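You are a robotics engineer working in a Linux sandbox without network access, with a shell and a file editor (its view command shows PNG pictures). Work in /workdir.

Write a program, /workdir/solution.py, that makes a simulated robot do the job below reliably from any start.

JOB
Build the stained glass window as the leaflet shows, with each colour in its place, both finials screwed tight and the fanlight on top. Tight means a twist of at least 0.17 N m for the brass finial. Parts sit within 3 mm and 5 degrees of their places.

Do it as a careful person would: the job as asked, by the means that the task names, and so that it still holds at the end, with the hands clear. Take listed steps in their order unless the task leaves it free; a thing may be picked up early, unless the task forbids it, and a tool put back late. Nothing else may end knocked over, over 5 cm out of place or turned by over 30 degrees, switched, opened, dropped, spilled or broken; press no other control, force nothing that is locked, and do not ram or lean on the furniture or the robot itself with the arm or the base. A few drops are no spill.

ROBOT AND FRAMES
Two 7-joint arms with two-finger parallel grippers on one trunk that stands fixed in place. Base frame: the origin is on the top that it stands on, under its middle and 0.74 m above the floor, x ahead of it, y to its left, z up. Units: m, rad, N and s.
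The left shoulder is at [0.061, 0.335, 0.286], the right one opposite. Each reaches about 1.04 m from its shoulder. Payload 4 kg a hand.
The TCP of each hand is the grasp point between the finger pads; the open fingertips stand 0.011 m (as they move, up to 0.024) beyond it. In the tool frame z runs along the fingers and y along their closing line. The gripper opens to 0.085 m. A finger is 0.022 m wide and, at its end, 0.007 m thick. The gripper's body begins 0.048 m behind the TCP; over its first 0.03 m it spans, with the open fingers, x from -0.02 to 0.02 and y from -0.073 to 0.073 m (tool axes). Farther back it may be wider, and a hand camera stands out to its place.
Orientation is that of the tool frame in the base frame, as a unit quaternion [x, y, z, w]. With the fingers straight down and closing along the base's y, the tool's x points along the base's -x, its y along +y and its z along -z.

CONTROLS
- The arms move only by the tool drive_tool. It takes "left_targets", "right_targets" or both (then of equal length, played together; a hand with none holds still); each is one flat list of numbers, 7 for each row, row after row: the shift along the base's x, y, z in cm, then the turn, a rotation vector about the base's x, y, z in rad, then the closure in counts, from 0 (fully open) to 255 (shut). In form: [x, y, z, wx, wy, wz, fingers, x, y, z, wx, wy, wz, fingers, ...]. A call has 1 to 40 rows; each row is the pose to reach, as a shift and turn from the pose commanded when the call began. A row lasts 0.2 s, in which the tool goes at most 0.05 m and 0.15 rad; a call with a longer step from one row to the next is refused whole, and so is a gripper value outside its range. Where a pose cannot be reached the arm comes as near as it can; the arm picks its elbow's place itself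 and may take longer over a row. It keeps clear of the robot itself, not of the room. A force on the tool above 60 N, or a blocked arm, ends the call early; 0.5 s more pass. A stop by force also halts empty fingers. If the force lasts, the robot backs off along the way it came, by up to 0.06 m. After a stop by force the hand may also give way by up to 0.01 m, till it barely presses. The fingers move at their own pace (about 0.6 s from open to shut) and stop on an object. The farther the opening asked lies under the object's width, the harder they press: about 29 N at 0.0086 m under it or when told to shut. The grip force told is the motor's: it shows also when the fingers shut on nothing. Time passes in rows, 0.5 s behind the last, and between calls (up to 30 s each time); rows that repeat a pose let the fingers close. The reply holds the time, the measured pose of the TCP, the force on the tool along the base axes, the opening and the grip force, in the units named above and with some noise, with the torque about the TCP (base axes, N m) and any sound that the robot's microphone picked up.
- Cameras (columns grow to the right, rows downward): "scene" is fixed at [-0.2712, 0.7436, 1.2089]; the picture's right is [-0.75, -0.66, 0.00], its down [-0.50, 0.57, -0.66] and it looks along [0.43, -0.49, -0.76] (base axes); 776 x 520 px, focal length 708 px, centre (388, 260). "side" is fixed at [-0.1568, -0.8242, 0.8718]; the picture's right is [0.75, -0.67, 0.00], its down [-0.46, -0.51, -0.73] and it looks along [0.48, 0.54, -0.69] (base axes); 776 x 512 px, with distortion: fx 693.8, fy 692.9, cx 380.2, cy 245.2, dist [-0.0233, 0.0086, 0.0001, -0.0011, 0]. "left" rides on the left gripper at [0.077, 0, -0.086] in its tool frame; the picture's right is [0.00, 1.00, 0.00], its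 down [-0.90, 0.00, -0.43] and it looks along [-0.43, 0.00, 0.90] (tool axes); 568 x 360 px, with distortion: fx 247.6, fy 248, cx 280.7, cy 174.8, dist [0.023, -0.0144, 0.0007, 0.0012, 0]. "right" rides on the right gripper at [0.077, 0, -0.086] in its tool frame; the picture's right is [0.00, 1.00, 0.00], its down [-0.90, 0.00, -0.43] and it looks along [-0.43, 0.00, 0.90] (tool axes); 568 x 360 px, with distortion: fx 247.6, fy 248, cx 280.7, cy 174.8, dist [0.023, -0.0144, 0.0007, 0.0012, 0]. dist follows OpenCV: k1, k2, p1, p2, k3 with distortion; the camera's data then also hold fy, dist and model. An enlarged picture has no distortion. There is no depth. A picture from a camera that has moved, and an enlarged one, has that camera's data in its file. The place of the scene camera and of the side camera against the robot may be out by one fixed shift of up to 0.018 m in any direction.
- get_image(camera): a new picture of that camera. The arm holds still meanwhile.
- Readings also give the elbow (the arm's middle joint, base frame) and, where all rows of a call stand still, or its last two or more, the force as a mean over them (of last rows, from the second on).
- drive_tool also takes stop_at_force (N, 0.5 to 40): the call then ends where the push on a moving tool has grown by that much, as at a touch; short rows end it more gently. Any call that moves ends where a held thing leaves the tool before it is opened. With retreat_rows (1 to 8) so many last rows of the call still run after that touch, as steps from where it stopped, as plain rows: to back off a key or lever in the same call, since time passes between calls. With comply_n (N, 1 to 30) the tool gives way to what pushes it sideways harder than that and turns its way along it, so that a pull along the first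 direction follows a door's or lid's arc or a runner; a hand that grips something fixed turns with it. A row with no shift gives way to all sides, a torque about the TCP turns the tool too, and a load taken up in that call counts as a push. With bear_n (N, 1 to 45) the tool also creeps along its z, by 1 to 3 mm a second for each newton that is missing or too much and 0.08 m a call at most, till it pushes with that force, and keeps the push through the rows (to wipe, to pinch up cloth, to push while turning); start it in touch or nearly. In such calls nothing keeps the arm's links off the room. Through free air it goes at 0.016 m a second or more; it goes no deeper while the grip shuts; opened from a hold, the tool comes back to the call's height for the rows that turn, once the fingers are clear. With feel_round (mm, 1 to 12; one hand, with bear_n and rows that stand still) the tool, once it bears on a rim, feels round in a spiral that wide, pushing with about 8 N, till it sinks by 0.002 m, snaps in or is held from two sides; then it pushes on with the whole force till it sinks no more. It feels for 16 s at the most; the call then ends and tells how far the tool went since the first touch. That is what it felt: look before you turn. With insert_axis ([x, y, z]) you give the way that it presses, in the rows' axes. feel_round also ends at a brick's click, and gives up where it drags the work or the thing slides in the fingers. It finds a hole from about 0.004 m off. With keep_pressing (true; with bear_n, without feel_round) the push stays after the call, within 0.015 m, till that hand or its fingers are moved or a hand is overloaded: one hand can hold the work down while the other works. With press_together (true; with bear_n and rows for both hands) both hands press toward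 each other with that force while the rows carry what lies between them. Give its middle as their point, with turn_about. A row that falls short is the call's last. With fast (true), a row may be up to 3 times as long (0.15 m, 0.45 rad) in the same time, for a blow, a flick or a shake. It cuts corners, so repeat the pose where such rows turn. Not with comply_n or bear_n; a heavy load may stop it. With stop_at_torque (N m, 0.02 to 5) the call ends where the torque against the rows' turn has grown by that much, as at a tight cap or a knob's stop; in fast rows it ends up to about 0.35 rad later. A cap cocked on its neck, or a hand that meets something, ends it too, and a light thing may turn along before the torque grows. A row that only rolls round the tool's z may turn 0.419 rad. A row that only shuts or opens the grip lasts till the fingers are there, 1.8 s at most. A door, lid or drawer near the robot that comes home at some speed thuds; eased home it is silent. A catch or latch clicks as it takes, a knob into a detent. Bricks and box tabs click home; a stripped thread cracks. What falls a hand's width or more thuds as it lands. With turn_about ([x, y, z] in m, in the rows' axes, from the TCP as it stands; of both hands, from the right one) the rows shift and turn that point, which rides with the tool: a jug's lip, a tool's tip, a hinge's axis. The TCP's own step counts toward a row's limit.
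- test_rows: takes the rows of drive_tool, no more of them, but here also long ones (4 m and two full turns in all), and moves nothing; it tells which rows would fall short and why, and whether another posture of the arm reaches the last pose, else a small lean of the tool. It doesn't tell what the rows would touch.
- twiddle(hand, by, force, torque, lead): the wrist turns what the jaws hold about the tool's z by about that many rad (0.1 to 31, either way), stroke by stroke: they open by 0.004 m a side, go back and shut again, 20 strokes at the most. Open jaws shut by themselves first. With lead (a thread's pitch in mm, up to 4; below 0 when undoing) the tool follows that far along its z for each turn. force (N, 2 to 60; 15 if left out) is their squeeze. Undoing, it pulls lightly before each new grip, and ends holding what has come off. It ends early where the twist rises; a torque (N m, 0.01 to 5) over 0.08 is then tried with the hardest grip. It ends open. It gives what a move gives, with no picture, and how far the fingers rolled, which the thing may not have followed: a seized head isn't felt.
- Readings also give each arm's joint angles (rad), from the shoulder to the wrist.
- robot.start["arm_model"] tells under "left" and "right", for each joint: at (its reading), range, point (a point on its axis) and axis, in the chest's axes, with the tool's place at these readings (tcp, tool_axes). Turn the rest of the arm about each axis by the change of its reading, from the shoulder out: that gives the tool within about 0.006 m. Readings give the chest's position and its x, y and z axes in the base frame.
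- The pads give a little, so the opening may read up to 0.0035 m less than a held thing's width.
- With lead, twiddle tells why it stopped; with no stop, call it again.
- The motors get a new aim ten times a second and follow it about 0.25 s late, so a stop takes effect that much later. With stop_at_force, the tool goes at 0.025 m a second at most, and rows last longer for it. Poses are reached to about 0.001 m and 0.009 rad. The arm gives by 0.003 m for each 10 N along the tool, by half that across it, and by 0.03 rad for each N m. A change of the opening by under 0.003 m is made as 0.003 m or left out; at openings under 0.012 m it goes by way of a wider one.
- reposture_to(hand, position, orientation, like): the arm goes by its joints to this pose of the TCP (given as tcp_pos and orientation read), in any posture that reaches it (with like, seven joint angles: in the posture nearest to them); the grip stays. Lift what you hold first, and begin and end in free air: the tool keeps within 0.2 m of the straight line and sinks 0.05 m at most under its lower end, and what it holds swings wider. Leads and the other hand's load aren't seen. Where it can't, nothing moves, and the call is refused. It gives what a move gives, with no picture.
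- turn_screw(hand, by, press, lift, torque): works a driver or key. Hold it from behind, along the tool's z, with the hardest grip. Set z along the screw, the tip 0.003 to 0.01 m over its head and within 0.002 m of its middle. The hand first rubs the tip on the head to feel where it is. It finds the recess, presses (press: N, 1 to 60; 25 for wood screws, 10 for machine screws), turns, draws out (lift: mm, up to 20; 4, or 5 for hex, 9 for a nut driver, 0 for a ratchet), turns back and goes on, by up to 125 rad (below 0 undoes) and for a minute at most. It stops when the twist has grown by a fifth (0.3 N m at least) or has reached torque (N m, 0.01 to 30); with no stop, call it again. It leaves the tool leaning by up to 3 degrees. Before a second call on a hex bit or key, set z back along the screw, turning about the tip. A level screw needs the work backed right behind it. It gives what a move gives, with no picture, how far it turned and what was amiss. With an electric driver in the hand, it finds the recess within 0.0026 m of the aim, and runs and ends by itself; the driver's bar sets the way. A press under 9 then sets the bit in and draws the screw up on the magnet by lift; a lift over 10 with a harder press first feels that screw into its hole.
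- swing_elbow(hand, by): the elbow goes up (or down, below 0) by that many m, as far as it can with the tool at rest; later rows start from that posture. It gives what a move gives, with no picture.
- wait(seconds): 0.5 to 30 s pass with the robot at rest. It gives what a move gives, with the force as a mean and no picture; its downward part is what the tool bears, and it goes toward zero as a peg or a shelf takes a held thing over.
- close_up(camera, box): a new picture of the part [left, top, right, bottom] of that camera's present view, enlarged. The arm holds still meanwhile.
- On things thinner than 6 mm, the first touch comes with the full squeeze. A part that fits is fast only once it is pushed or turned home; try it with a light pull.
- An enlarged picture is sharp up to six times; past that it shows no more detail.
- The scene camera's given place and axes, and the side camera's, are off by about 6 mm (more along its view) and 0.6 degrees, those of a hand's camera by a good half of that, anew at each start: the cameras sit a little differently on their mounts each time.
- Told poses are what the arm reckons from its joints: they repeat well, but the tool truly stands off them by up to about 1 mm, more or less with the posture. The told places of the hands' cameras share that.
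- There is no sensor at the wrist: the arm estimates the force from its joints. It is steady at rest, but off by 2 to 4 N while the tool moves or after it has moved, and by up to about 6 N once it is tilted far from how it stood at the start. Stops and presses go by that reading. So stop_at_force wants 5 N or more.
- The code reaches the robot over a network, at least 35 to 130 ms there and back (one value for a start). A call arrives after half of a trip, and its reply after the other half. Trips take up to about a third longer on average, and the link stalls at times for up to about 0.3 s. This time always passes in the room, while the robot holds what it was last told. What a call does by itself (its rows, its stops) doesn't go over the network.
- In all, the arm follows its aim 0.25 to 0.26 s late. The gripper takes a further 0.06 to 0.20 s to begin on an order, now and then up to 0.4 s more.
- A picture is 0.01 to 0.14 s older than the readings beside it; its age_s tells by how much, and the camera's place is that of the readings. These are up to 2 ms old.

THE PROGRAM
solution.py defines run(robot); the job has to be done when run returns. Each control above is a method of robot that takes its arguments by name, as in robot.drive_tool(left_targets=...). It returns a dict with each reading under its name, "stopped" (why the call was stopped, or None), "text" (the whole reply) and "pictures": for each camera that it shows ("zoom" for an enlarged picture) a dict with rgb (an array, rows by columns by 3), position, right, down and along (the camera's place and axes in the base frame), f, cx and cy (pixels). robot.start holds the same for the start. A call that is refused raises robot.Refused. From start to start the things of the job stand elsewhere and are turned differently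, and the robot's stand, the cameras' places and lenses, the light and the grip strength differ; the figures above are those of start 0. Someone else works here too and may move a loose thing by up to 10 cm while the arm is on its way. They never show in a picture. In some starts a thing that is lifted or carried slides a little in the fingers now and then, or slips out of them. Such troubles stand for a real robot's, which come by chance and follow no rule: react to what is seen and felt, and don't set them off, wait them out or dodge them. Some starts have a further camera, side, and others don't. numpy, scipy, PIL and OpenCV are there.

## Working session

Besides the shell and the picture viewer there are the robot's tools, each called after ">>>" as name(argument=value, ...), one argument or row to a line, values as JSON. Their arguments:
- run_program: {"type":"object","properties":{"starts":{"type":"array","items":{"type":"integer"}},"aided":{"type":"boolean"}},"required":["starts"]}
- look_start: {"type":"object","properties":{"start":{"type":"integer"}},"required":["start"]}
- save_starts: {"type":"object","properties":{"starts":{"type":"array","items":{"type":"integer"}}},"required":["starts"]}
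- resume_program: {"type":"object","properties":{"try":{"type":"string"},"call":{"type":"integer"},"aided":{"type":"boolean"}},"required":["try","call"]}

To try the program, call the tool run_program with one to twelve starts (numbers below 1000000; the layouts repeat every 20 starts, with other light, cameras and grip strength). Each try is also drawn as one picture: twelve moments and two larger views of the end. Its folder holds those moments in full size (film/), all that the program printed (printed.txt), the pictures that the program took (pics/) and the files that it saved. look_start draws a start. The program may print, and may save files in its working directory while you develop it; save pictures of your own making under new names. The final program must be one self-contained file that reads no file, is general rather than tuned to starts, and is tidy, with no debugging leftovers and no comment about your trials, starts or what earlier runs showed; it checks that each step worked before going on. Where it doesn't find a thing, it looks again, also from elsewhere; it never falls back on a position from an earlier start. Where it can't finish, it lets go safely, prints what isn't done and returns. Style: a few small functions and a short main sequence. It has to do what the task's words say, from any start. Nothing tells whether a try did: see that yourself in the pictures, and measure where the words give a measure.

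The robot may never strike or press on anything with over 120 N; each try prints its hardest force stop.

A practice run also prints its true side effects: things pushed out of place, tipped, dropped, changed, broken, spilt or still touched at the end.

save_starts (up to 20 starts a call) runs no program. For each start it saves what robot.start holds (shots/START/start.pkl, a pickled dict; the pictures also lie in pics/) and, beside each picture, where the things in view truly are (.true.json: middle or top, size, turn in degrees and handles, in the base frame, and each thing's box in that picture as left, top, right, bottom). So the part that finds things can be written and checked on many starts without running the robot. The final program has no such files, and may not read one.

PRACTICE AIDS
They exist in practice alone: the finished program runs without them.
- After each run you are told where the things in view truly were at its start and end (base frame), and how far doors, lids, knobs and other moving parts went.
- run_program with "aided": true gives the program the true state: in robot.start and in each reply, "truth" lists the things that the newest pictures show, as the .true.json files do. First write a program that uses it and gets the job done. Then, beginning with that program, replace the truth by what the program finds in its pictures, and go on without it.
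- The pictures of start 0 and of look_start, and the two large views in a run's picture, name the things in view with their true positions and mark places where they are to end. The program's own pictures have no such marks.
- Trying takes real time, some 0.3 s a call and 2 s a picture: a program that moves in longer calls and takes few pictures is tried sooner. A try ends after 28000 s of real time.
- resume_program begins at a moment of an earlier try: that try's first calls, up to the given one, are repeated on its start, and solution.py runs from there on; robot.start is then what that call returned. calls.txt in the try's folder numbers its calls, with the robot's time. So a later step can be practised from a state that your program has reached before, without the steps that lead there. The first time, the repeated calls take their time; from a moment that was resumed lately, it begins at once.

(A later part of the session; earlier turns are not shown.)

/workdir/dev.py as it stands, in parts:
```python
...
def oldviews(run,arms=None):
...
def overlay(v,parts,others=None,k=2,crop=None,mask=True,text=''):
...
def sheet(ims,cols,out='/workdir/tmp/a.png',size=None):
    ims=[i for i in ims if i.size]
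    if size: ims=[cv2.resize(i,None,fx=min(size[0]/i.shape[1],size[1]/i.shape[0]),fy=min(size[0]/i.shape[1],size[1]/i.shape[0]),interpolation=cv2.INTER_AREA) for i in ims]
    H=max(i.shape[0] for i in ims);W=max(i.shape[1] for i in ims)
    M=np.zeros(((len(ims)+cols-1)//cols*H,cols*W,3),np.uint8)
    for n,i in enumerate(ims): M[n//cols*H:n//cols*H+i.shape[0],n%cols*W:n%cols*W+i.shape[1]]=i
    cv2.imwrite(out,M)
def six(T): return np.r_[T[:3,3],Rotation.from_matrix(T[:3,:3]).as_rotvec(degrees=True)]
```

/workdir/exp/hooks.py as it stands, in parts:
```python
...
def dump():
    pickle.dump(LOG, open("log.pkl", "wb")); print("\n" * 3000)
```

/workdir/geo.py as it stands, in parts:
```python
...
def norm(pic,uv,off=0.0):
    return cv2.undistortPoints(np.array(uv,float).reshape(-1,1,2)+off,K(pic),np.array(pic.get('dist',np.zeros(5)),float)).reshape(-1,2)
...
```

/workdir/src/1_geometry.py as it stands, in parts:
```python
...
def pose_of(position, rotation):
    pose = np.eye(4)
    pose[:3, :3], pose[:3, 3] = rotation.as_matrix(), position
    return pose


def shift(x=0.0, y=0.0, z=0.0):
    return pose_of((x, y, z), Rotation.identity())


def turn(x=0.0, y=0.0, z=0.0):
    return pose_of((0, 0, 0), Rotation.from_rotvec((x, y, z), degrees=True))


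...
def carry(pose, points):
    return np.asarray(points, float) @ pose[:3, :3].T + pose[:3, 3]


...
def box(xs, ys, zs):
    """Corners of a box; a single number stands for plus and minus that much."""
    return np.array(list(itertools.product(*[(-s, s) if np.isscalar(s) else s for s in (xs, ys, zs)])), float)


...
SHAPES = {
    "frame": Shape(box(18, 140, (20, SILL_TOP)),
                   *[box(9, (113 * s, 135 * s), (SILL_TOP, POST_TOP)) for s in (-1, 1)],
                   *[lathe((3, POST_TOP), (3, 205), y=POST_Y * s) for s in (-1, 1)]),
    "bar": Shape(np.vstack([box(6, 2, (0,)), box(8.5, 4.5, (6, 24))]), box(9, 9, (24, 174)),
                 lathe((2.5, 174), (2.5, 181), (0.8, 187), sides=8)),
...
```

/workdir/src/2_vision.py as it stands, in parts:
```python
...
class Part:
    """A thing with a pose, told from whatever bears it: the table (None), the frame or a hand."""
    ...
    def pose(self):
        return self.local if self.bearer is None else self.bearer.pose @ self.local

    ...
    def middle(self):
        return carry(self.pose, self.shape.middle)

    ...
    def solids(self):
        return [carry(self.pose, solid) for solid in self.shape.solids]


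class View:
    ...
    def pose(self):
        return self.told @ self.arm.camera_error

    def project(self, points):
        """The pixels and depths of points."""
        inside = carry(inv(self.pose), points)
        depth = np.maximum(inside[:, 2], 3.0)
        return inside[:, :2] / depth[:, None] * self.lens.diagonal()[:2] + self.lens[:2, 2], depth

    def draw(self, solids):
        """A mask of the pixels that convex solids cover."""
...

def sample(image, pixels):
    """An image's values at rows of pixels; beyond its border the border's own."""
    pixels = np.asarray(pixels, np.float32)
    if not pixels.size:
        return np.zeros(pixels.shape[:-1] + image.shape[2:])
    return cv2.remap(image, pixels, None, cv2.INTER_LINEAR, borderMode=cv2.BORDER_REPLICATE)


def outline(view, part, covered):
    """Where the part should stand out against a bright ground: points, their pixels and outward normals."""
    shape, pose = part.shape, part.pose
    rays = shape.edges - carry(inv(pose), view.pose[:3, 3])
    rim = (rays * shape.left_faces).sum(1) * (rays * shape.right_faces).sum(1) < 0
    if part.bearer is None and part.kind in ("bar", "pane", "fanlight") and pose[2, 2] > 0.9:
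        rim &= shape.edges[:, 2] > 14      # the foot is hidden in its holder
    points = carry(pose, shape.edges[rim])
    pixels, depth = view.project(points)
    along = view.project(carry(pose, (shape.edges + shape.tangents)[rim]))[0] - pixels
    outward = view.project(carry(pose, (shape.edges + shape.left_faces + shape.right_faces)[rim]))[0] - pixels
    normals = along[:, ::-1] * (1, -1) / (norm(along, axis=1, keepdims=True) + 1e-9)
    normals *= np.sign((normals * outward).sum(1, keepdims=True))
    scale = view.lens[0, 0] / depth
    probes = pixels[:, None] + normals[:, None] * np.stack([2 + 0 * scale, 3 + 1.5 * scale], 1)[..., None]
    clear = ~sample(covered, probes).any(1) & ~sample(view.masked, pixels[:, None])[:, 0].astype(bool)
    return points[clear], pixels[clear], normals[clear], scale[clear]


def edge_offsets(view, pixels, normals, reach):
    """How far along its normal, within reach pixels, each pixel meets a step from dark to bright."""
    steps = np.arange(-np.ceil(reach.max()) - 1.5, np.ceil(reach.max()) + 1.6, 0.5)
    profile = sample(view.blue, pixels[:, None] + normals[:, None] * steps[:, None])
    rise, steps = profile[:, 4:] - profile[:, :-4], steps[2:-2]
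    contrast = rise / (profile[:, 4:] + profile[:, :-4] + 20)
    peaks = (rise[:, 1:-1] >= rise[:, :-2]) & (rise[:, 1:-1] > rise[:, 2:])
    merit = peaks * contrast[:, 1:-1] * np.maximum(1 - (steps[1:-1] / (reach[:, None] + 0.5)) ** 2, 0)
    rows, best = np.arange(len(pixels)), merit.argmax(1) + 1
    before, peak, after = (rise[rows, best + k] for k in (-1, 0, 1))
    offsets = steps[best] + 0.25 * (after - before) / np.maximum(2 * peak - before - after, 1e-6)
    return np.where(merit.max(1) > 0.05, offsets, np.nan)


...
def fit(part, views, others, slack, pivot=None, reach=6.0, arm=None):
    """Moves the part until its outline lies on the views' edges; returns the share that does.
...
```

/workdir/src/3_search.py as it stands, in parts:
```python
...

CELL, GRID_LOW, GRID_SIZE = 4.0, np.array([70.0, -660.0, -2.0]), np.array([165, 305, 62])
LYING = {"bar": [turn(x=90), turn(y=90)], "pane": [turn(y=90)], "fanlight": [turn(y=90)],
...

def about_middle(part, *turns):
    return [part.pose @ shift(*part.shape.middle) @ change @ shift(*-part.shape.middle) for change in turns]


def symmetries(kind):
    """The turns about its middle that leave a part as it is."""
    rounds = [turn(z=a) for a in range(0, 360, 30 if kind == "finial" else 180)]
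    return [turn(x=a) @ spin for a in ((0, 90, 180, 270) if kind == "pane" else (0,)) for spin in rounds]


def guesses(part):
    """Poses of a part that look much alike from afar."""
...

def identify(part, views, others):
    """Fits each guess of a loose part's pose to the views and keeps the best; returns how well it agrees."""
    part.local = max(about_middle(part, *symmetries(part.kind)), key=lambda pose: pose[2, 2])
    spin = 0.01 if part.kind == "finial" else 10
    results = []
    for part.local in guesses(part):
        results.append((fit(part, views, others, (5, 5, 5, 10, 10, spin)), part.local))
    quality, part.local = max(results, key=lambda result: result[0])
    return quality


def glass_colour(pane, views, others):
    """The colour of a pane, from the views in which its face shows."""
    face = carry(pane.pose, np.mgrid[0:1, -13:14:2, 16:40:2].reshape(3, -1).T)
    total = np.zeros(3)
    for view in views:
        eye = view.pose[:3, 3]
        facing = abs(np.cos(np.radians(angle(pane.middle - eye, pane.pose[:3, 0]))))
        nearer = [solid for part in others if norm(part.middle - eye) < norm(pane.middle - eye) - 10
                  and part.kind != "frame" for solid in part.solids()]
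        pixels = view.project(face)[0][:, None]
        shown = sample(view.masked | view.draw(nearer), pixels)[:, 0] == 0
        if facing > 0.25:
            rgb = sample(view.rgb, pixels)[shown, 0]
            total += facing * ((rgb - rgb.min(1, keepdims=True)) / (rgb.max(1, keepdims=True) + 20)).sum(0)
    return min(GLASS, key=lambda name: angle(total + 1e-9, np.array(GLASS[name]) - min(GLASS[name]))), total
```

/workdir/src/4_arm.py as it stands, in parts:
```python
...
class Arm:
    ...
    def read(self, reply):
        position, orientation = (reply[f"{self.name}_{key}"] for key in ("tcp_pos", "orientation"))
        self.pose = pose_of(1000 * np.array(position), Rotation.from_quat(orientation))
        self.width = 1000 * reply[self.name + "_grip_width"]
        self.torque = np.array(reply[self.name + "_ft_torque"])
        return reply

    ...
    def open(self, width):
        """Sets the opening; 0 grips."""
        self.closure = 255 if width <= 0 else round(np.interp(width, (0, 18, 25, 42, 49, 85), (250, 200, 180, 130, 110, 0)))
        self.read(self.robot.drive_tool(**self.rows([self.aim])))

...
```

View /workdir/tmp/a.png

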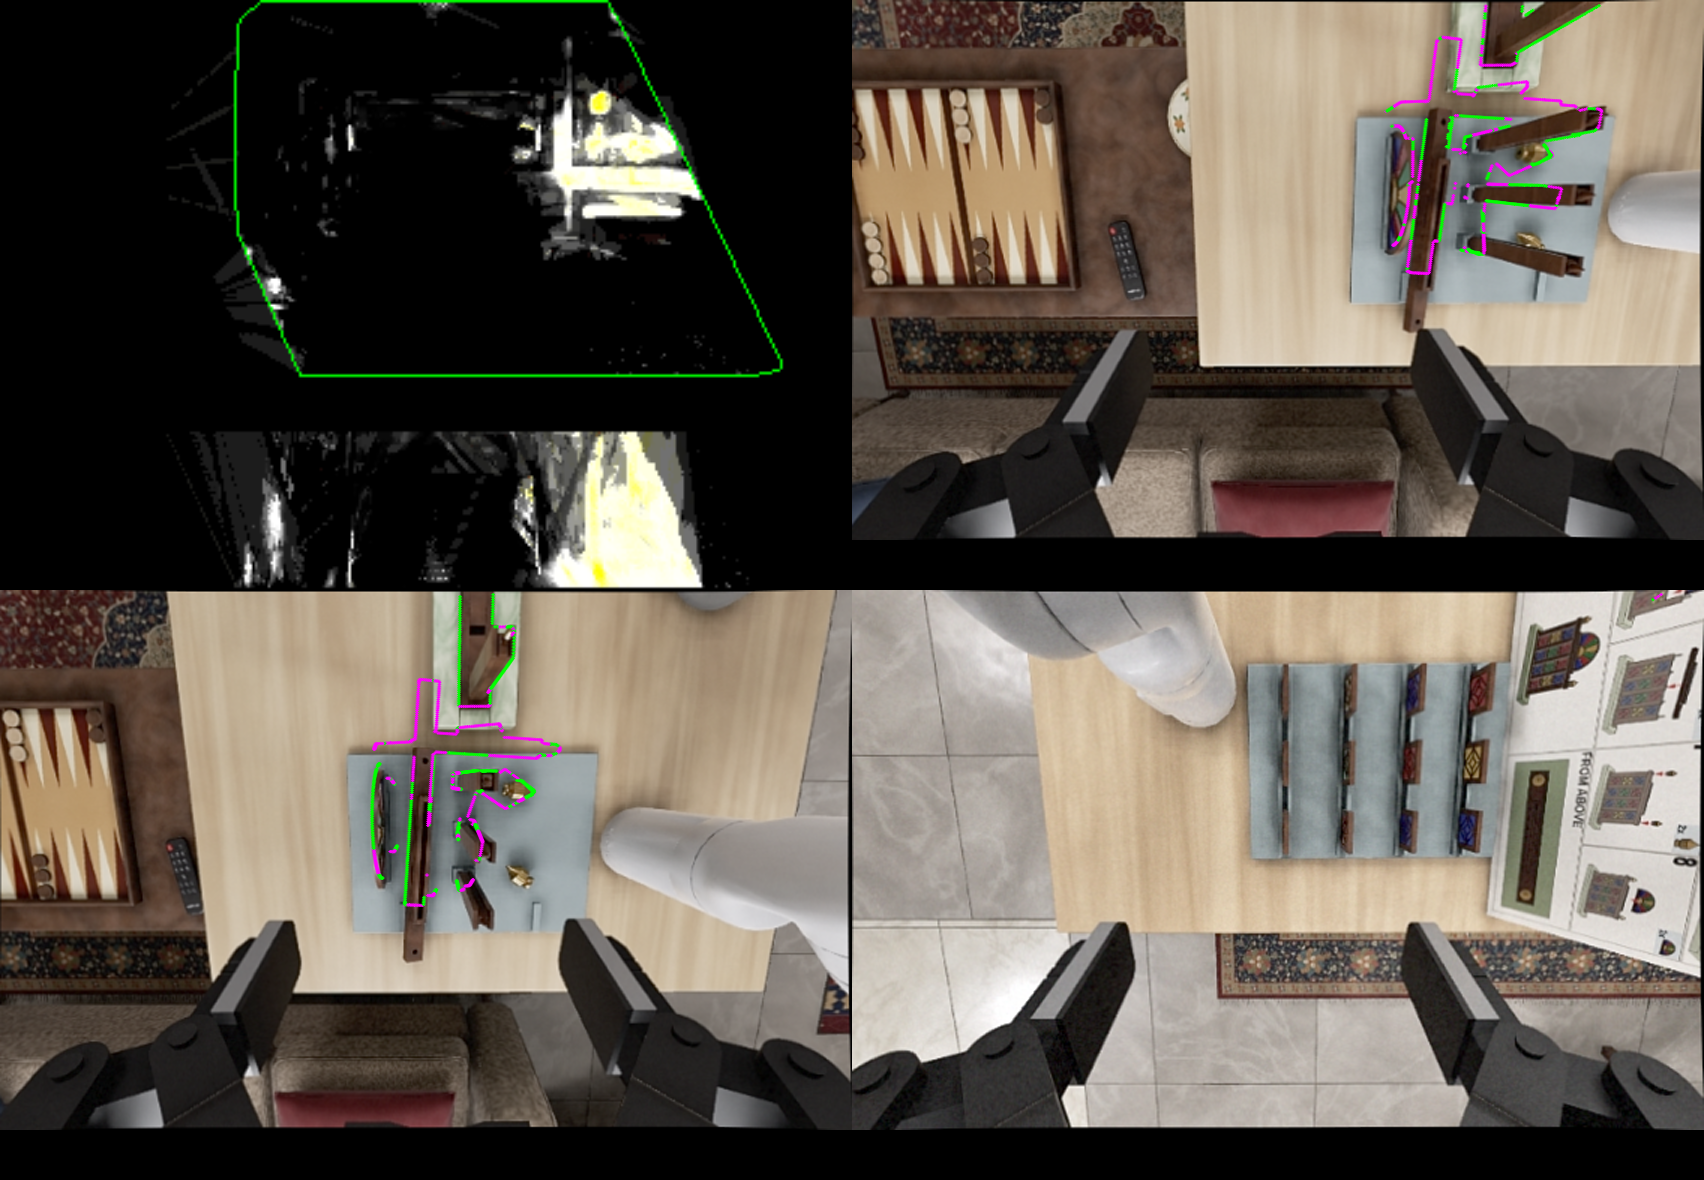

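```bash
cd /workdir && cat > tmp/t4.py <<'EOF'
from dev import *
import sys,warnings
warnings.simplefilter('ignore')
ims=[]
for run in ['013_start%d'%i for i in (2,7,10,13,16,19)]+['011_start%d'%i for i in (0,1,3,4,5,6,8,9)]:
    V,A=oldviews(run); V=[v for v in V if v]
    L=[]
    for v in V:
        plane=v.lens@inv(v.pose)[:3]@shift(-100,-800,0)@[[0,4,0],[4,0,0],[0,0,0],[0,0,1]]
        im=cv2.warpPerspective(np.dstack([v.rgb,1-v.masked]).astype(np.float32),plane,(400,230),flags=cv2.INTER_LINEAR|cv2.WARP_INVERSE_MAP)
        im[im[...,3]<.99]=np.nan; L.append(im[...,:3])
    m=np.nan_to_num(np.nanmedian(L,0)).astype(np.uint8)[...,::-1].copy()
    for y in (-600,0,520): cv2.line(m,((y+800)//4,0),((y+800)//4,230),(0,255,0),1)
    for x in (0,600): cv2.line(m,(0,(x+100)//4),(400,(x+100)//4),(0,255,0),1)
    cv2.putText(m,run+' %d'%len(V),(4,14),0,.5,(0,255,255),1); ims.append(m)
sheet(ims,4)
EOF
./py tmp/t4.py
```

```text
(no output)
```

View /workdir/tmp/a.png

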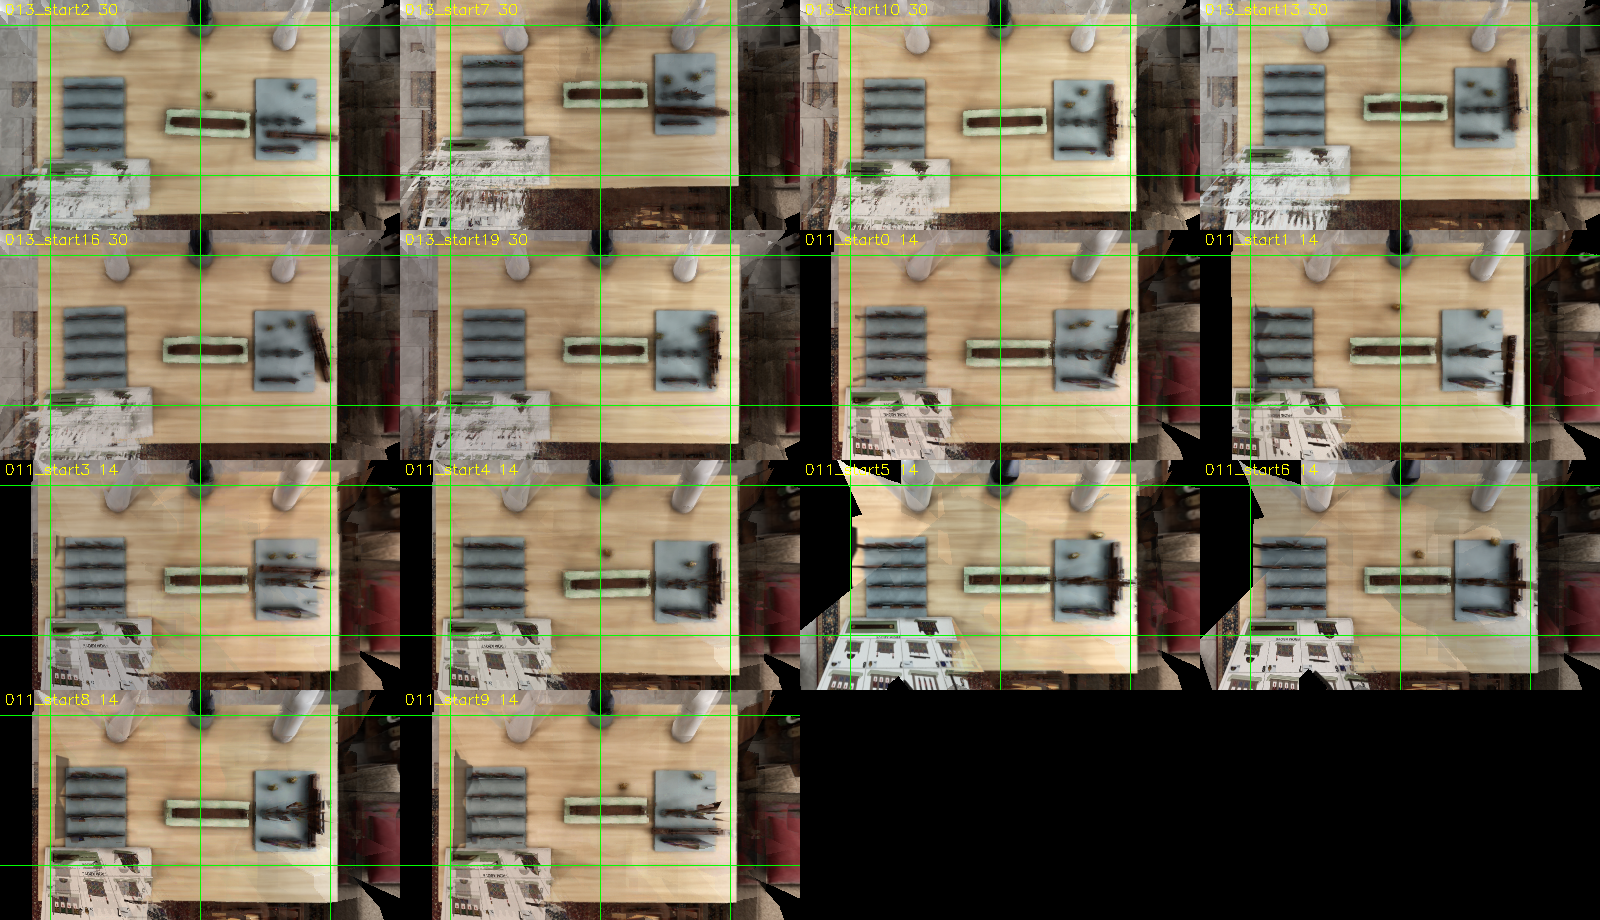

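```bash
cd /workdir && python3 - <<'EOF'
import re
s=open('src/3_search.py').read()
a=s.index('CELL, GRID_LOW'); b=s.index('def about_middle')
new='''CELL, GRID_LOW, GRID_SIZE = 4.0, np.array([70.0, -640.0, -2.0]), np.array([150, 300, 58])
LYING = {"bar": [turn(x=90), turn(y=90)], "pane": [turn(y=90)], "fanlight": [turn(y=90)],
         "rail": [turn(y=90), turn(y=180)], "finial": [turn(y=90)], "frame": []}
GLASS = {"red": (1, 0.2, 0.2), "yellow": (1, 0.7, 0.25), "green": (0.35, 1, 0.4), "blue": (0.3, 0.3, 1)}


def tones(view):
    """Per pixel: whether it is as dark as a part, whether it is brass, and whether it counts at all."""
    spots = view.project(np.mgrid[150:560:15, -540:440:15, 0:1].reshape(3, -1).T)[0]
    spots = spots[sample(view.masked, spots[:, None])[:, 0] == 0, None]
    _, green, blue = cv2.GaussianBlur(view.rgb, (0, 0), 0.7).transpose(2, 0, 1)
    warmth = (green - blue) / (green + blue + 10)
    warmth -= np.percentile(sample(warmth, spots), 80)
    dark = np.clip((0.6 - blue / np.percentile(sample(blue, spots), 60)) / 0.15, 0, 1)
    layers = [cv2.dilate(dark, np.ones((3, 3))), np.clip((warmth - 0.05) / 0.07, 0, 1), np.ones_like(dark)]
    return (np.dstack(layers) * (1 - view.masked[..., None])).astype(np.float32)


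def level_of(view, image, level):
    """An image of a view, laid on one level of the grid."""
    cells = shift(*GRID_LOW) @ [[0, CELL, 0], [CELL, 0, 0], [0, 0, CELL * level], [0, 0, 1]]
    return cv2.warpPerspective(image, view.lens @ inv(view.pose)[:3] @ cells, tuple(GRID_SIZE[1::-1]),
                               flags=cv2.INTER_LINEAR | cv2.WARP_INVERSE_MAP)


def filling(votes):
    """From summed tones, how surely cells are filled by something dark, and by brass."""
    dark, brass, counted = np.moveaxis(votes, -1, 0)
    return np.exp(0.5 * (dark - counted)) * np.clip(dark / 3, 0, 1) ** 2, (brass / np.maximum(counted, 3)) ** 2


class Space:
    """Cells over the table, each with how well several views agree that a part fills it."""

    def __init__(self, views):
        self.views, self.random = views, np.random.default_rng(0)
        images = [tones(view) for view in views]
        levels = [sum(level_of(view, image, level) for view, image in zip(views, images)) for level in range(GRID_SIZE[2])]
        self.cells = np.argwhere(np.maximum(*filling(np.stack(levels, 2)))[1:-1, 1:-1, 1:-1] > 0.1) + 1
        self.points = self.cells * CELL + GRID_LOW
        self.pixels = [view.project(self.points)[0][:, None] for view in views]
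        self.votes = np.array([sample(image, pixels)[:, 0] for image, pixels in zip(images, self.pixels)])

    def explain(self, part):
        """Takes back the votes of the pixels that a known part accounts for."""
        for view, votes, pixels in zip(self.views, self.votes, self.pixels):
            votes[sample(cv2.dilate(view.draw(part.solids()), np.ones((5, 5))), pixels)[:, 0] > 0] = 0

    def candidates(self, kind, count):
        """Parts of a kind at the different places where they fill the cells best."""
        field = np.zeros(GRID_SIZE, np.float32)
        field[tuple(self.cells.T)] = filling(self.votes.sum(0))[kind == "finial"]
        for _ in range(count):
            if (field > 0.3).any():
                part = Part(kind, self.search(kind, field))
                field[tuple(self.cells[part.shape.distance(carry(inv(part.pose), self.points)) < 4].T)] = 0
                yield part

    def search(self, kind, field):
        """The pose in which a part that lies low enough to rest on something fills a field best."""
        shape, random, loose, count = SHAPES[kind], self.random, kind != "frame", 8000
        points = random.uniform(shape.corners.min(0) - 10, shape.corners.max(0) + 10, (count, 3))
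        distance = shape.distance(points)
        body, shell = points[distance < -1][:80] - shape.middle, points[(distance > 5) & (distance < 10)][:80] - shape.middle
        rests = Rotation.from_matrix([pose[:3, :3] for pose in [np.eye(4)] + LYING[kind]])
        turns = Rotation.from_rotvec(random.normal(0, 0.6, (count, 3)) * (random.random((count, 1)) < 0.3 * loose)) \\
            * Rotation.from_euler("z", random.uniform(0, 2 * np.pi, count)) * rests[random.integers(len(rests), size=count)]
        middles = random.choice(np.argwhere(field > 0.3), count) * CELL + GRID_LOW - turns.apply(random.choice(body, count))
        for spread in (12, 9, 6, 4, 3, 2, 1.5, 1, 0):
            if not loose:
                middles[:, 2] = shape.middle[2]
            spots = middles[:, None] + np.r_[body, shell] @ turns.as_matrix().transpose(0, 2, 1)
            index = np.clip(np.rint((spots - GRID_LOW) / CELL).astype(int), 0, GRID_SIZE - 1)
            filled = field[index[..., 0], index[..., 1], index[..., 2]]
            scores = filled[:, :len(body)].mean(1) - 0.8 * filled[:, len(body):].mean(1)
            scores -= np.clip((spots[:, :len(body), 2].min(1) - 40) / 100, 0, 0.3)
            best = np.repeat(np.argsort(-scores)[:15 + int(12 * spread)], 12)
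            noise = random.normal(0, spread / 2, (len(best), 6)) * (np.arange(len(best)) % 12 > 0)[:, None]
            middles = middles[best] + noise[:, :3]
            turns = Rotation.from_rotvec(noise[:, 3:] * (loose, loose, 1) / shape.radius) * turns[best]
        self.score = scores.max()
        return pose_of(middles[0], turns[0]) @ shift(*-shape.middle)


'''
open('src/3_search.py','w').write(s[:a]+new+s[b:])
EOF
cat > tmp/t3.py <<'EOF'
from dev import *
import sys,time
def topview(sp):
    f=np.zeros((2,*GRID_SIZE)); f[(slice(None),*sp.cells.T)]=filling(sp.votes.sum(0)); d,b=f.max(3); d2,b2=f.max(1)
    d,b=np.vstack([d,d2.T[::-1]]),np.vstack([b,b2.T[::-1]])
    return np.dstack([d*(1-b),d,np.maximum(d,b)]).copy()
def analyse(run,verbose=True):
    V,A=oldviews(run); V=[v for v in V if v and v.tag in('survey','cal')]
    S=[v for v in V if v.tag=='survey']
    t=time.time(); sp=Space(S); t1=time.time()-t
    F=next(sp.candidates('frame',1))
    print(run,'frame',six(F.pose),round(sp.score,2),round(t1,2))
    for a in A.values():
        q=fit(F,[v for v in V if v.arm is a],[],(5,5,.1,.02,.02,2),arm=a,reach=9); q=fit(F,[v for v in V if v.arm is a],[],(5,5,.1,.02,.02,2),arm=a,reach=4); print('  ',a.name,round(q,2),six(F.pose),six(a.camera_error))
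    sp=Space(V); P=[F]; sp.explain(F); top=topview(sp); print(len(sp.cells))
    truth={}
    for v in V:
        for t in v.entry['truth'] or []: truth[(t['name'],tuple(t['centre']))]=1
    for kind,n in (('bar',3),('fanlight',1),('pane',12),('rail',1),('finial',2)):
        C=[]
        for p in sp.candidates(kind,n+3):
            t=time.time(); sc=sp.score
            near=[v for v in V if not sample(v.masked,v.project([p.middle])[0][:,None]).any()]
            q=identify(p,near,P) if near else 0
            tr=min(truth,key=lambda k:norm(np.array(k[1])*1000-p.middle)); d=p.middle-np.array(tr[1])*1000
            col=glass_colour(p,near,P)[0] if kind=='pane' else ''
            if verbose: print('  ',kind,round(sc,2),round(q,2),len(near),p.middle.round(0),'up',p.pose[:3,2],(tr[0][:6],d) if norm(d)<20 else '',col,round(time.time()-t,2))
            C.append((q,p))
        for q,p in sorted(C,key=lambda c:-c[0])[:n]: P.append(p); sp.explain(p)
    return V,P,top
if __name__=='__main__':
    V,P,top=analyse(sys.argv[1])
    sheet([cv2.resize((top*255).astype(np.uint8),None,fx=2.6,fy=2.6)]+[overlay(V[i],P,k=1.5,mask=False) for i in (2,3,15)],2)
EOF
./py tmp/t3.py 013_start7
```

```text
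Traceback (most recent call last):
  File "/workdir/tmp/t3.py", line 32, in <module>
    V,P,top=analyse(sys.argv[1])
            ~~~~~~~^^^^^^^^^^^^^
  File "/workdir/tmp/t3.py", line 10, in analyse
    t=time.time(); sp=Space(S); t1=time.time()-t
                      ~~~~~^^^
  File "sol", line 307, in __init__
  File "sol", line 177, in sample
cv2.error: OpenCV(4.12.0) /io/opencv/modules/imgproc/src/imgwarp.cpp:1713: error: (-215:Assertion failed) dst.cols < SHRT_MAX && dst.rows < SHRT_MAX && src.cols < SHRT_MAX && src.rows < SHRT_MAX in function 'remap'
```

View /workdir/tmp/a.png

```text
The path /workdir/tmp/a.png does not exist. Please provide a valid path.
```

```bash
cd /workdir && python3 - <<'EOF'
s=open('src/2_vision.py').read()
a=s.index('def sample'); b=s.index('def outline')
s=s[:a]+'''def sample(image, pixels):
    """An image's values at pixels; beyond its border the border's own."""
    index = np.clip(np.rint(pixels), 0, np.array(image.shape[1::-1]) - 1).astype(int)
    return image[index[..., 1], index[..., 0]]


'''+s[b:]
s=s.replace("clear = ~sample(covered, probes).any(1) & ~sample(view.masked, pixels[:, None])[:, 0].astype(bool)","clear = ~sample(covered, probes).any(1) & (sample(view.masked, pixels) == 0)")
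s=s.replace("    profile = sample(view.blue, pixels[:, None] + normals[:, None] * steps[:, None])\n","    lines = (pixels[:, None] + normals[:, None] * steps[:, None]).astype(np.float32)\n    profile = cv2.remap(view.blue, lines, None, cv2.INTER_LINEAR, borderMode=cv2.BORDER_REPLICATE)\n")
open('src/2_vision.py','w').write(s)
s=open('src/3_search.py').read()
s=s.replace("spots = spots[sample(view.masked, spots[:, None])[:, 0] == 0, None]","spots = spots[sample(view.masked, spots) == 0]")
s=s.replace("view.project(self.points)[0][:, None]","view.project(self.points)[0]").replace("sample(image, pixels)[:, 0] for","sample(image, pixels) for").replace("pixels)[:, 0] > 0]","pixels) > 0]")
s=s.replace("view.project(face)[0][:, None]","view.project(face)[0]").replace("pixels)[:, 0] == 0","pixels) == 0").replace("pixels)[shown, 0]","pixels)[shown]")
open('src/3_search.py','w').write(s)
EOF
sed -i 's/v.project(\[p.middle\])\[0\]\[:,None\]/v.project([p.middle])[0]/' tmp/t3.py; ./py tmp/t3.py 013_start7
```

```text
013_start7 frame [ 278.89   14.9     0.     -0.     -0.   -179.93] 0.73 1.78
   left 0.87 [ 279.87   21.05    0.02   -0.01    0.04 -179.92] [-1.66 -1.2  -0.43 -0.06 -0.3   0.36]
   right 0.82 [ 281.04   21.69   -0.07    0.13    0.05 -179.93] [ 2.71  0.36  3.62  0.45 -0.22 -0.03]
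521038
   bar 0.85 0.67 11 [290. 371. 102.] up [-0. -0.  1.] ('groove', array([-0.42,  0.56,  0.2 ]))  0.26
   bar 0.78 0.59 14 [290. 251.  94.] up [ 0. -0.  1.] ('groove', array([ 0.18,  1.06, -7.85]))  0.34
   bar 0.77 0.27 14 [339. 265.  11.] up [ 0.03 -1.    0.02]   0.35
   bar 0.84 0.42 13 [659. -91.   8.] up [0.01 1.   0.01]   0.33
   bar 0.8 0.36 14 [393. 312.  16.] up [-0.  1. -0.]   0.36
   bar 0.81 0.41 14 [346. 330.  40.] up [-0.06 -1.   -0.01]   0.36
   fanlight 0.78 0.43 11 [ 392. -470.   26.] up [ 0.01 -0.08  1.  ]   0.08
   fanlight 0.84 0.66 12 [395. 301.  50.] up [ 0.01 -0.17  0.98]   0.09
   fanlight 0.78 0.49 11 [ 242. -464.   33.] up [-0.    0.04  1.  ]   0.08
   fanlight 0.75 0.25 5 [415. 546.  44.] up [-0.05  0.04  1.  ]   0.04
   pane 0.94 0.84 13 [ 165. -345.   29.] up [0.02 0.02 1.  ] ('red pa', array([-0.35, -1.01, -3.95])) red 0.09
   pane 0.95 0.67 13 [ 391. -343.   28.] up [-0.02 -0.03  1.  ] ('red pa', array([ 0.35, -1.39, -5.42])) red 0.09
   pane 0.92 0.75 13 [ 166. -425.   30.] up [ 0. -0.  1.] ('green ', array([-0.18, -1.22, -3.28])) green 0.09
   pane 0.91 0.79 14 [ 241. -344.   29.] up [ 0.   -0.02  1.  ] ('yellow', array([-0.44, -1.1 , -3.66])) yellow 0.1
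   pane 0.95 0.62 13 [ 316. -344.   29.] up [-0.02 -0.01  1.  ] ('blue p', array([ 0.25, -0.5 , -4.45])) blue 0.09
   pane 0.93 0.68 12 [ 241. -424.   26.] up [-0.02 -0.09  1.  ] ('green ', array([ 0.04, -0.73, -6.55])) green 0.08
   pane 0.89 0.84 7 [ 242. -507.   30.] up [-0.02  0.02  1.  ] ('red pa', array([ 0.34, -3.59, -3.14])) red 0.05
   pane 0.88 0.79 6 [ 167. -506.   30.] up [-0.02  0.02  1.  ] ('blue p', array([-0.28, -2.43, -2.79])) blue 0.04
   pane 0.87 0.5 12 [ 391. -416.   23.] up [-0.05  0.05  1.  ] ('yellow', array([ -0.12,   6.02, -10.04])) yellow 0.08
   pane 0.87 0.84 9 [ 393. -505.   29.] up [-0.01  0.    1.  ] ('blue p', array([ 1.07, -2.64, -4.22])) blue 0.06
   pane 0.82 0.5 9 [ 463. -304.   48.] up [0.35 0.03 0.94]  yellow 0.06
   pane 0.88 0.55 10 [ 464. -320.   32.] up [0.43 0.04 0.9 ]  yellow 0.07
   pane 0.85 0.59 11 [ 317. -425.   29.] up [-0.03  0.02  1.  ] ('red pa', array([ 1.06, -1.69, -4.08])) red 0.08
   pane 0.84 0.2 4 [661. 528.  23.] up [0.13 0.01 0.99]  yellow 0.03
   pane 0.82 0.21 5 [557. 550.  24.] up [ 0.4  -0.13  0.91]  yellow 0.04
   rail 0.8 0.63 13 [350. 366.  22.] up [-0.12  0.01  0.99]   0.57
   rail 0.73 0.37 13 [346. 308.  35.] up [-0.23 -0.01  0.97]   0.58
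   rail 0.72 0.28 6 [526. 542.  49.] up [ 0.03 -0.99 -0.11]   0.27
   rail 0.69 0.25 5 [304. 551.  28.] up [ 0.08  0.09 -0.99]   0.23
   finial 0.61 0.7 14 [224. 262.  22.] up [-0.99  0.12 -0.07]   1.31
   finial 0.64 0.67 14 [219. 370.  22.] up [ 0.78 -0.61  0.09]   1.32
   finial 0.35 0.34 6 [ 470. -585.   37.] up [-0.11  0.08  0.99]   0.56
   finial 0.22 0.41 10 [ 462. -446.   44.] up [ 0.57 -0.82 -0.08]   0.94
   finial 0.15 0.31 4 [535. 545.  52.] up [ 0.11 -0.99  0.06]   0.39
```

View /workdir/tmp/a.png

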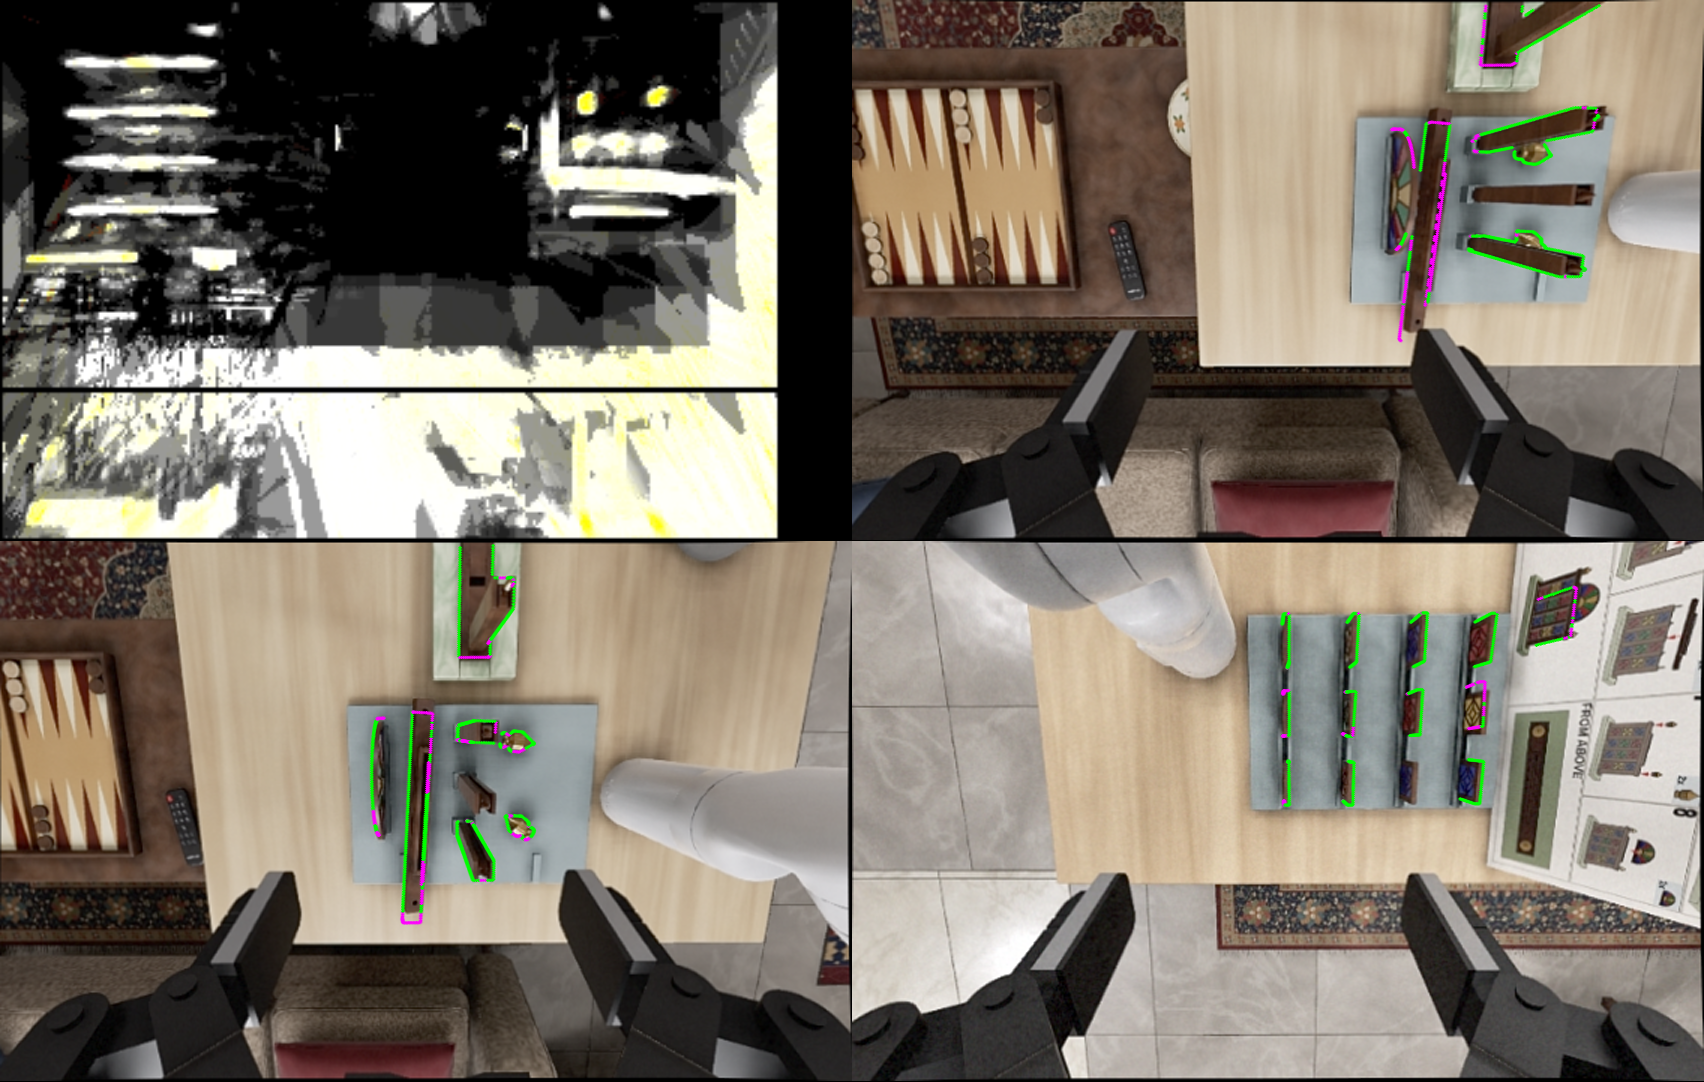

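```bash
cd /workdir && python3 - <<'EOF'
s=open('src/3_search.py').read()
a=s.index('def tones'); b=s.index('def level_of')
s=s[:a]+'''def tones(view):
    """Per pixel: whether it is as dark as a part, whether it is brass, and whether it counts at all."""
    spots = view.project(np.mgrid[150:560:15, -540:440:15, 0:1].reshape(3, -1).T)[0]
    spots = spots[sample(view.masked, spots) == 0]
    red, green, blue = np.log(cv2.GaussianBlur(view.rgb, (0, 0), 0.7) + 4).transpose(2, 0, 1)
    redness, warmth = (hue - np.percentile(sample(hue, spots), 80) for hue in (red - green, green - blue))
    dark = np.clip((np.percentile(sample(blue, spots), 60) - blue - 0.5) / 0.25, 0, 1)
    shadow = dark * (np.hypot(redness + 0.27, warmth + 0.28) < 0.25)      # on the blue-grey holders
    layers = [cv2.dilate(dark - shadow, np.ones((3, 3))), np.clip((warmth - 0.1) / 0.14, 0, 1)]
    return (np.dstack(layers + [np.maximum(1 - 0.6 * shadow, layers[0])]) * (1 - view.masked[..., None])).astype(np.float32)


'''+s[b:]
s=s.replace('''        images = [tones(view) for view in views]
''','''        images = [tones(view) for view in views]
        ground = sum(level_of(view, image, 0.5) for view, image in zip(views, images))
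        bright = ground[..., 0] < 0.4 * ground[..., 2]
        xs, ys = (np.flatnonzero(bright.mean(1 - k) > 0.3)[[0, -1]] * CELL + GRID_LOW[k] for k in (0, 1))
        self.table = box(xs, ys, (0,))
        images = [image * view.draw([self.table])[..., None] for view, image in zip(views, images)]
''')
a=s.index('def identify'); b=s.index('def glass_colour')
s=s[:a]+'''def identify(part, views, others):
    """Fits each guess of a loose part's pose to the views and keeps the best; returns how well it agrees."""
    def best_of(poses):
        results = []
        for part.local in poses:
            results.append((fit(part, views, others, (5, 5, 5, 10, 10, 0.01 if part.kind == "finial" else 10)), part.local))
        quality, part.local = max(results, key=lambda result: result[0])
        return quality

    views = [view for view in views if not sample(view.masked, view.project([part.middle])[0]).any()]
    if len(views) < 2:
        return 0.0
    part.local = max(about_middle(part, *symmetries(part.kind)), key=lambda pose: pose[2, 2])
    quality = best_of(guesses(part))
    length = np.eye(3)[np.ptp(part.shape.corners, axis=0).argmax()]
    return best_of([part.pose @ shift(*way * length) for way in (-12, -6, 0, 6, 12)]) if quality > 0.3 else quality


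def overlap(part, other):
    return (other.shape.distance(carry(inv(other.pose) @ part.pose, part.shape.edges)) < 1).mean() > 0.15


def find_parts(views, known, kinds):
    """Finds loose parts of the listed kinds, the clearest first."""
    space, found = Space(views), []
    for part in known:
        space.explain(part)
    for needed in (0.7, 0.6, 0.55, 0.5):
        for kind in ("finial", "bar", "rail", "fanlight", "pane"):
            missing = kinds.count(kind) - sum(part.kind == kind for part in found)
            rated = [(identify(part, views, known + found), part) for part in space.candidates(kind, missing and missing + 2)]
            for quality, part in sorted(rated, key=lambda entry: -entry[0]):
                if missing and quality > needed and not any(overlap(part, other) for other in known + found):
                    missing -= 1
                    found.append(part)
                    space.explain(part)
                    part.note = (needed, round(quality, 2))
    for part in found:
        part.quality = identify(part, views, known + found)
    return found


'''+s[b:]
s=s.replace("np.array(GLASS[name]) - min(GLASS[name]))), total","np.array(GLASS[name]) - min(GLASS[name])))")
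open('src/3_search.py','w').write(s)
EOF
cat > tmp/t3.py <<'EOF'
from dev import *
import sys,time
def topview(sp):
    f=np.zeros((2,*GRID_SIZE)); f[(slice(None),*sp.cells.T)]=filling(sp.votes.sum(0)); d,b=f.max(3); d2,b2=f.max(1)
    d,b=np.vstack([d,d2.T[::-1]]),np.vstack([b,b2.T[::-1]])
    return np.dstack([d*(1-b),d,np.maximum(d,b)]).copy()
KINDS=['bar']*3+['pane']*12+['rail','fanlight','finial','finial']
def analyse(run,verbose=True):
    V,A=oldviews(run); V=[v for v in V if v and v.tag in('survey','cal')]
    S=[v for v in V if v.tag=='survey']
    t=time.time(); sp=Space(S); t1=time.time()-t
    F=next(sp.candidates('frame',1))
    print(run,'frame',six(F.pose),round(sp.score,2),round(t1,2),sp.table.min(0),sp.table.max(0),len(sp.cells))
    for a in A.values():
        q=fit(F,[v for v in V if v.arm is a],[],(5,5,.1,.02,.02,2),arm=a,reach=9); q=fit(F,[v for v in V if v.arm is a],[],(5,5,.1,.02,.02,2),arm=a,reach=4); print('  ',a.name,round(q,2),six(F.pose),six(a.camera_error))
    sp.explain(F); top=topview(sp)
    truth={}
    for v in V:
        for t in v.entry['truth'] or []: truth[(t['name'],tuple(t['centre']))]=1
    t=time.time(); P=find_parts(V,[F],KINDS); print('  found',len(P),'in',round(time.time()-t))
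    for p in P:
        tr=min(truth,key=lambda k:norm(np.array(k[1])*1000-p.middle)); d=p.middle-np.array(tr[1])*1000
        col=glass_colour(p,V,P) if p.kind=='pane' else ''
        if verbose or p.kind not in('pane','bar') or norm(d)>5 or (col and col[:3]!=tr[0][:3]): print('  ',p.kind,p.note,round(p.quality,2),p.middle.round(0),'up',p.pose[:3,2],(tr[0][:6],d) if norm(d)<20 else '',col)
    pickle.dump(([(p.kind,p.pose) for p in [F]+P],{n:a.camera_error for n,a in A.items()}),open(f'runs/{run}/found.pkl','wb'))
    return V,[F]+P,top
if __name__=='__main__':
  for r in sys.argv[1:]:
    V,P,top=analyse(r,len(sys.argv)==2)
    sheet([cv2.resize((top*255).astype(np.uint8),None,fx=2.6,fy=2.6)]+[overlay(V[i],P,k=1.5,mask=False) for i in (2,3,15)],2)
EOF
./py tmp/t3.py 013_start7
```

```text
013_start7 frame [ 278.84   16.7     0.     -0.     -0.   -179.87] 0.73 1.16 [  70. -640.    0.] [650. 548.   0.] 198241
   left 0.87 [ 279.87   21.05    0.02   -0.01    0.04 -179.92] [-1.66 -1.2  -0.43 -0.06 -0.3   0.36]
   right 0.82 [ 281.04   21.69   -0.06    0.13    0.05 -179.93] [ 2.71  0.36  3.62  0.45 -0.22 -0.03]
  found 19 in 59
   pane (0.7, np.float64(0.85)) 0.86 [ 242. -506.   30.] up [-0.02  0.01  1.  ] ('red pa', array([ 0.35, -3.4 , -3.1 ])) red
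   pane (0.7, np.float64(0.84)) 0.84 [ 393. -505.   29.] up [-0.01  0.01  1.  ] ('blue p', array([ 1.09, -2.81, -4.16])) blue
   pane (0.7, np.float64(0.84)) 0.85 [ 166. -506.   30.] up [-0. -0.  1.] ('blue p', array([-0.54, -2.26, -2.76])) blue
   pane (0.7, np.float64(0.84)) 0.86 [ 165. -345.   29.] up [0.01 0.   1.  ] ('red pa', array([-0.15, -0.86, -3.67])) red
   pane (0.7, np.float64(0.79)) 0.83 [ 241. -425.   30.] up [ 0.02 -0.02  1.  ] ('green ', array([ 0.07, -2.32, -2.73])) green
   pane (0.7, np.float64(0.78)) 0.82 [ 241. -344.   30.] up [ 0.01 -0.02  1.  ] ('yellow', array([-0.39, -1.04, -3.4 ])) yellow
   pane (0.7, np.float64(0.76)) 0.83 [ 166. -425.   30.] up [-0. -0.  1.] ('green ', array([-0.07, -1.21, -3.23])) green
   pane (0.7, np.float64(0.72)) 0.75 [ 392. -424.   29.] up [0.01 0.01 1.  ] ('yellow', array([ 0.84, -2.21, -4.35])) yellow
   pane (0.7, np.float64(0.71)) 0.75 [ 391. -344.   29.] up [ 0.02 -0.01  1.  ] ('red pa', array([-0.14, -1.68, -4.24])) red
   finial (0.6, np.float64(0.66)) 0.7 [223. 262.  22.] up [-0.99  0.12 -0.1 ]  
   finial (0.6, np.float64(0.63)) 0.71 [219. 370.  22.] up [ 0.8  -0.6   0.07]  
   bar (0.6, np.float64(0.68)) 0.86 [290. 370. 102.] up [-0. -0.  1.] ('groove', array([-0.32,  0.5 , -0.06])) 
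   bar (0.6, np.float64(0.65)) 0.83 [290. 251. 103.] up [-0. -0.  1.] ('groove', array([0.04, 0.98, 0.78])) 
   rail (0.6, np.float64(0.72)) 0.72 [349. 350.  24.] up [-0.13  0.01  0.99]  
   fanlight (0.6, np.float64(0.65)) 0.65 [395. 324.  50.] up [-0.    0.25  0.97]  
   pane (0.6, np.float64(0.76)) 0.79 [ 318. -505.   32.] up [ 0.06 -0.01  1.  ] ('blue p', array([ 0.89, -1.85, -0.76])) blue
   pane (0.6, np.float64(0.63)) 0.65 [ 463. -570.   26.] up [ 0.2  -0.04  0.98]  yellow
   pane (0.6, np.float64(0.62)) 0.62 [ 316. -343.   29.] up [-0.01 -0.01  1.  ] ('blue p', array([ 0.08, -0.44, -4.31])) blue
   bar (0.55, np.float64(0.8)) 0.8 [290. 311. 102.] up [-0. -0.  1.] ('groove', array([0.04, 0.99, 0.21])) 
```

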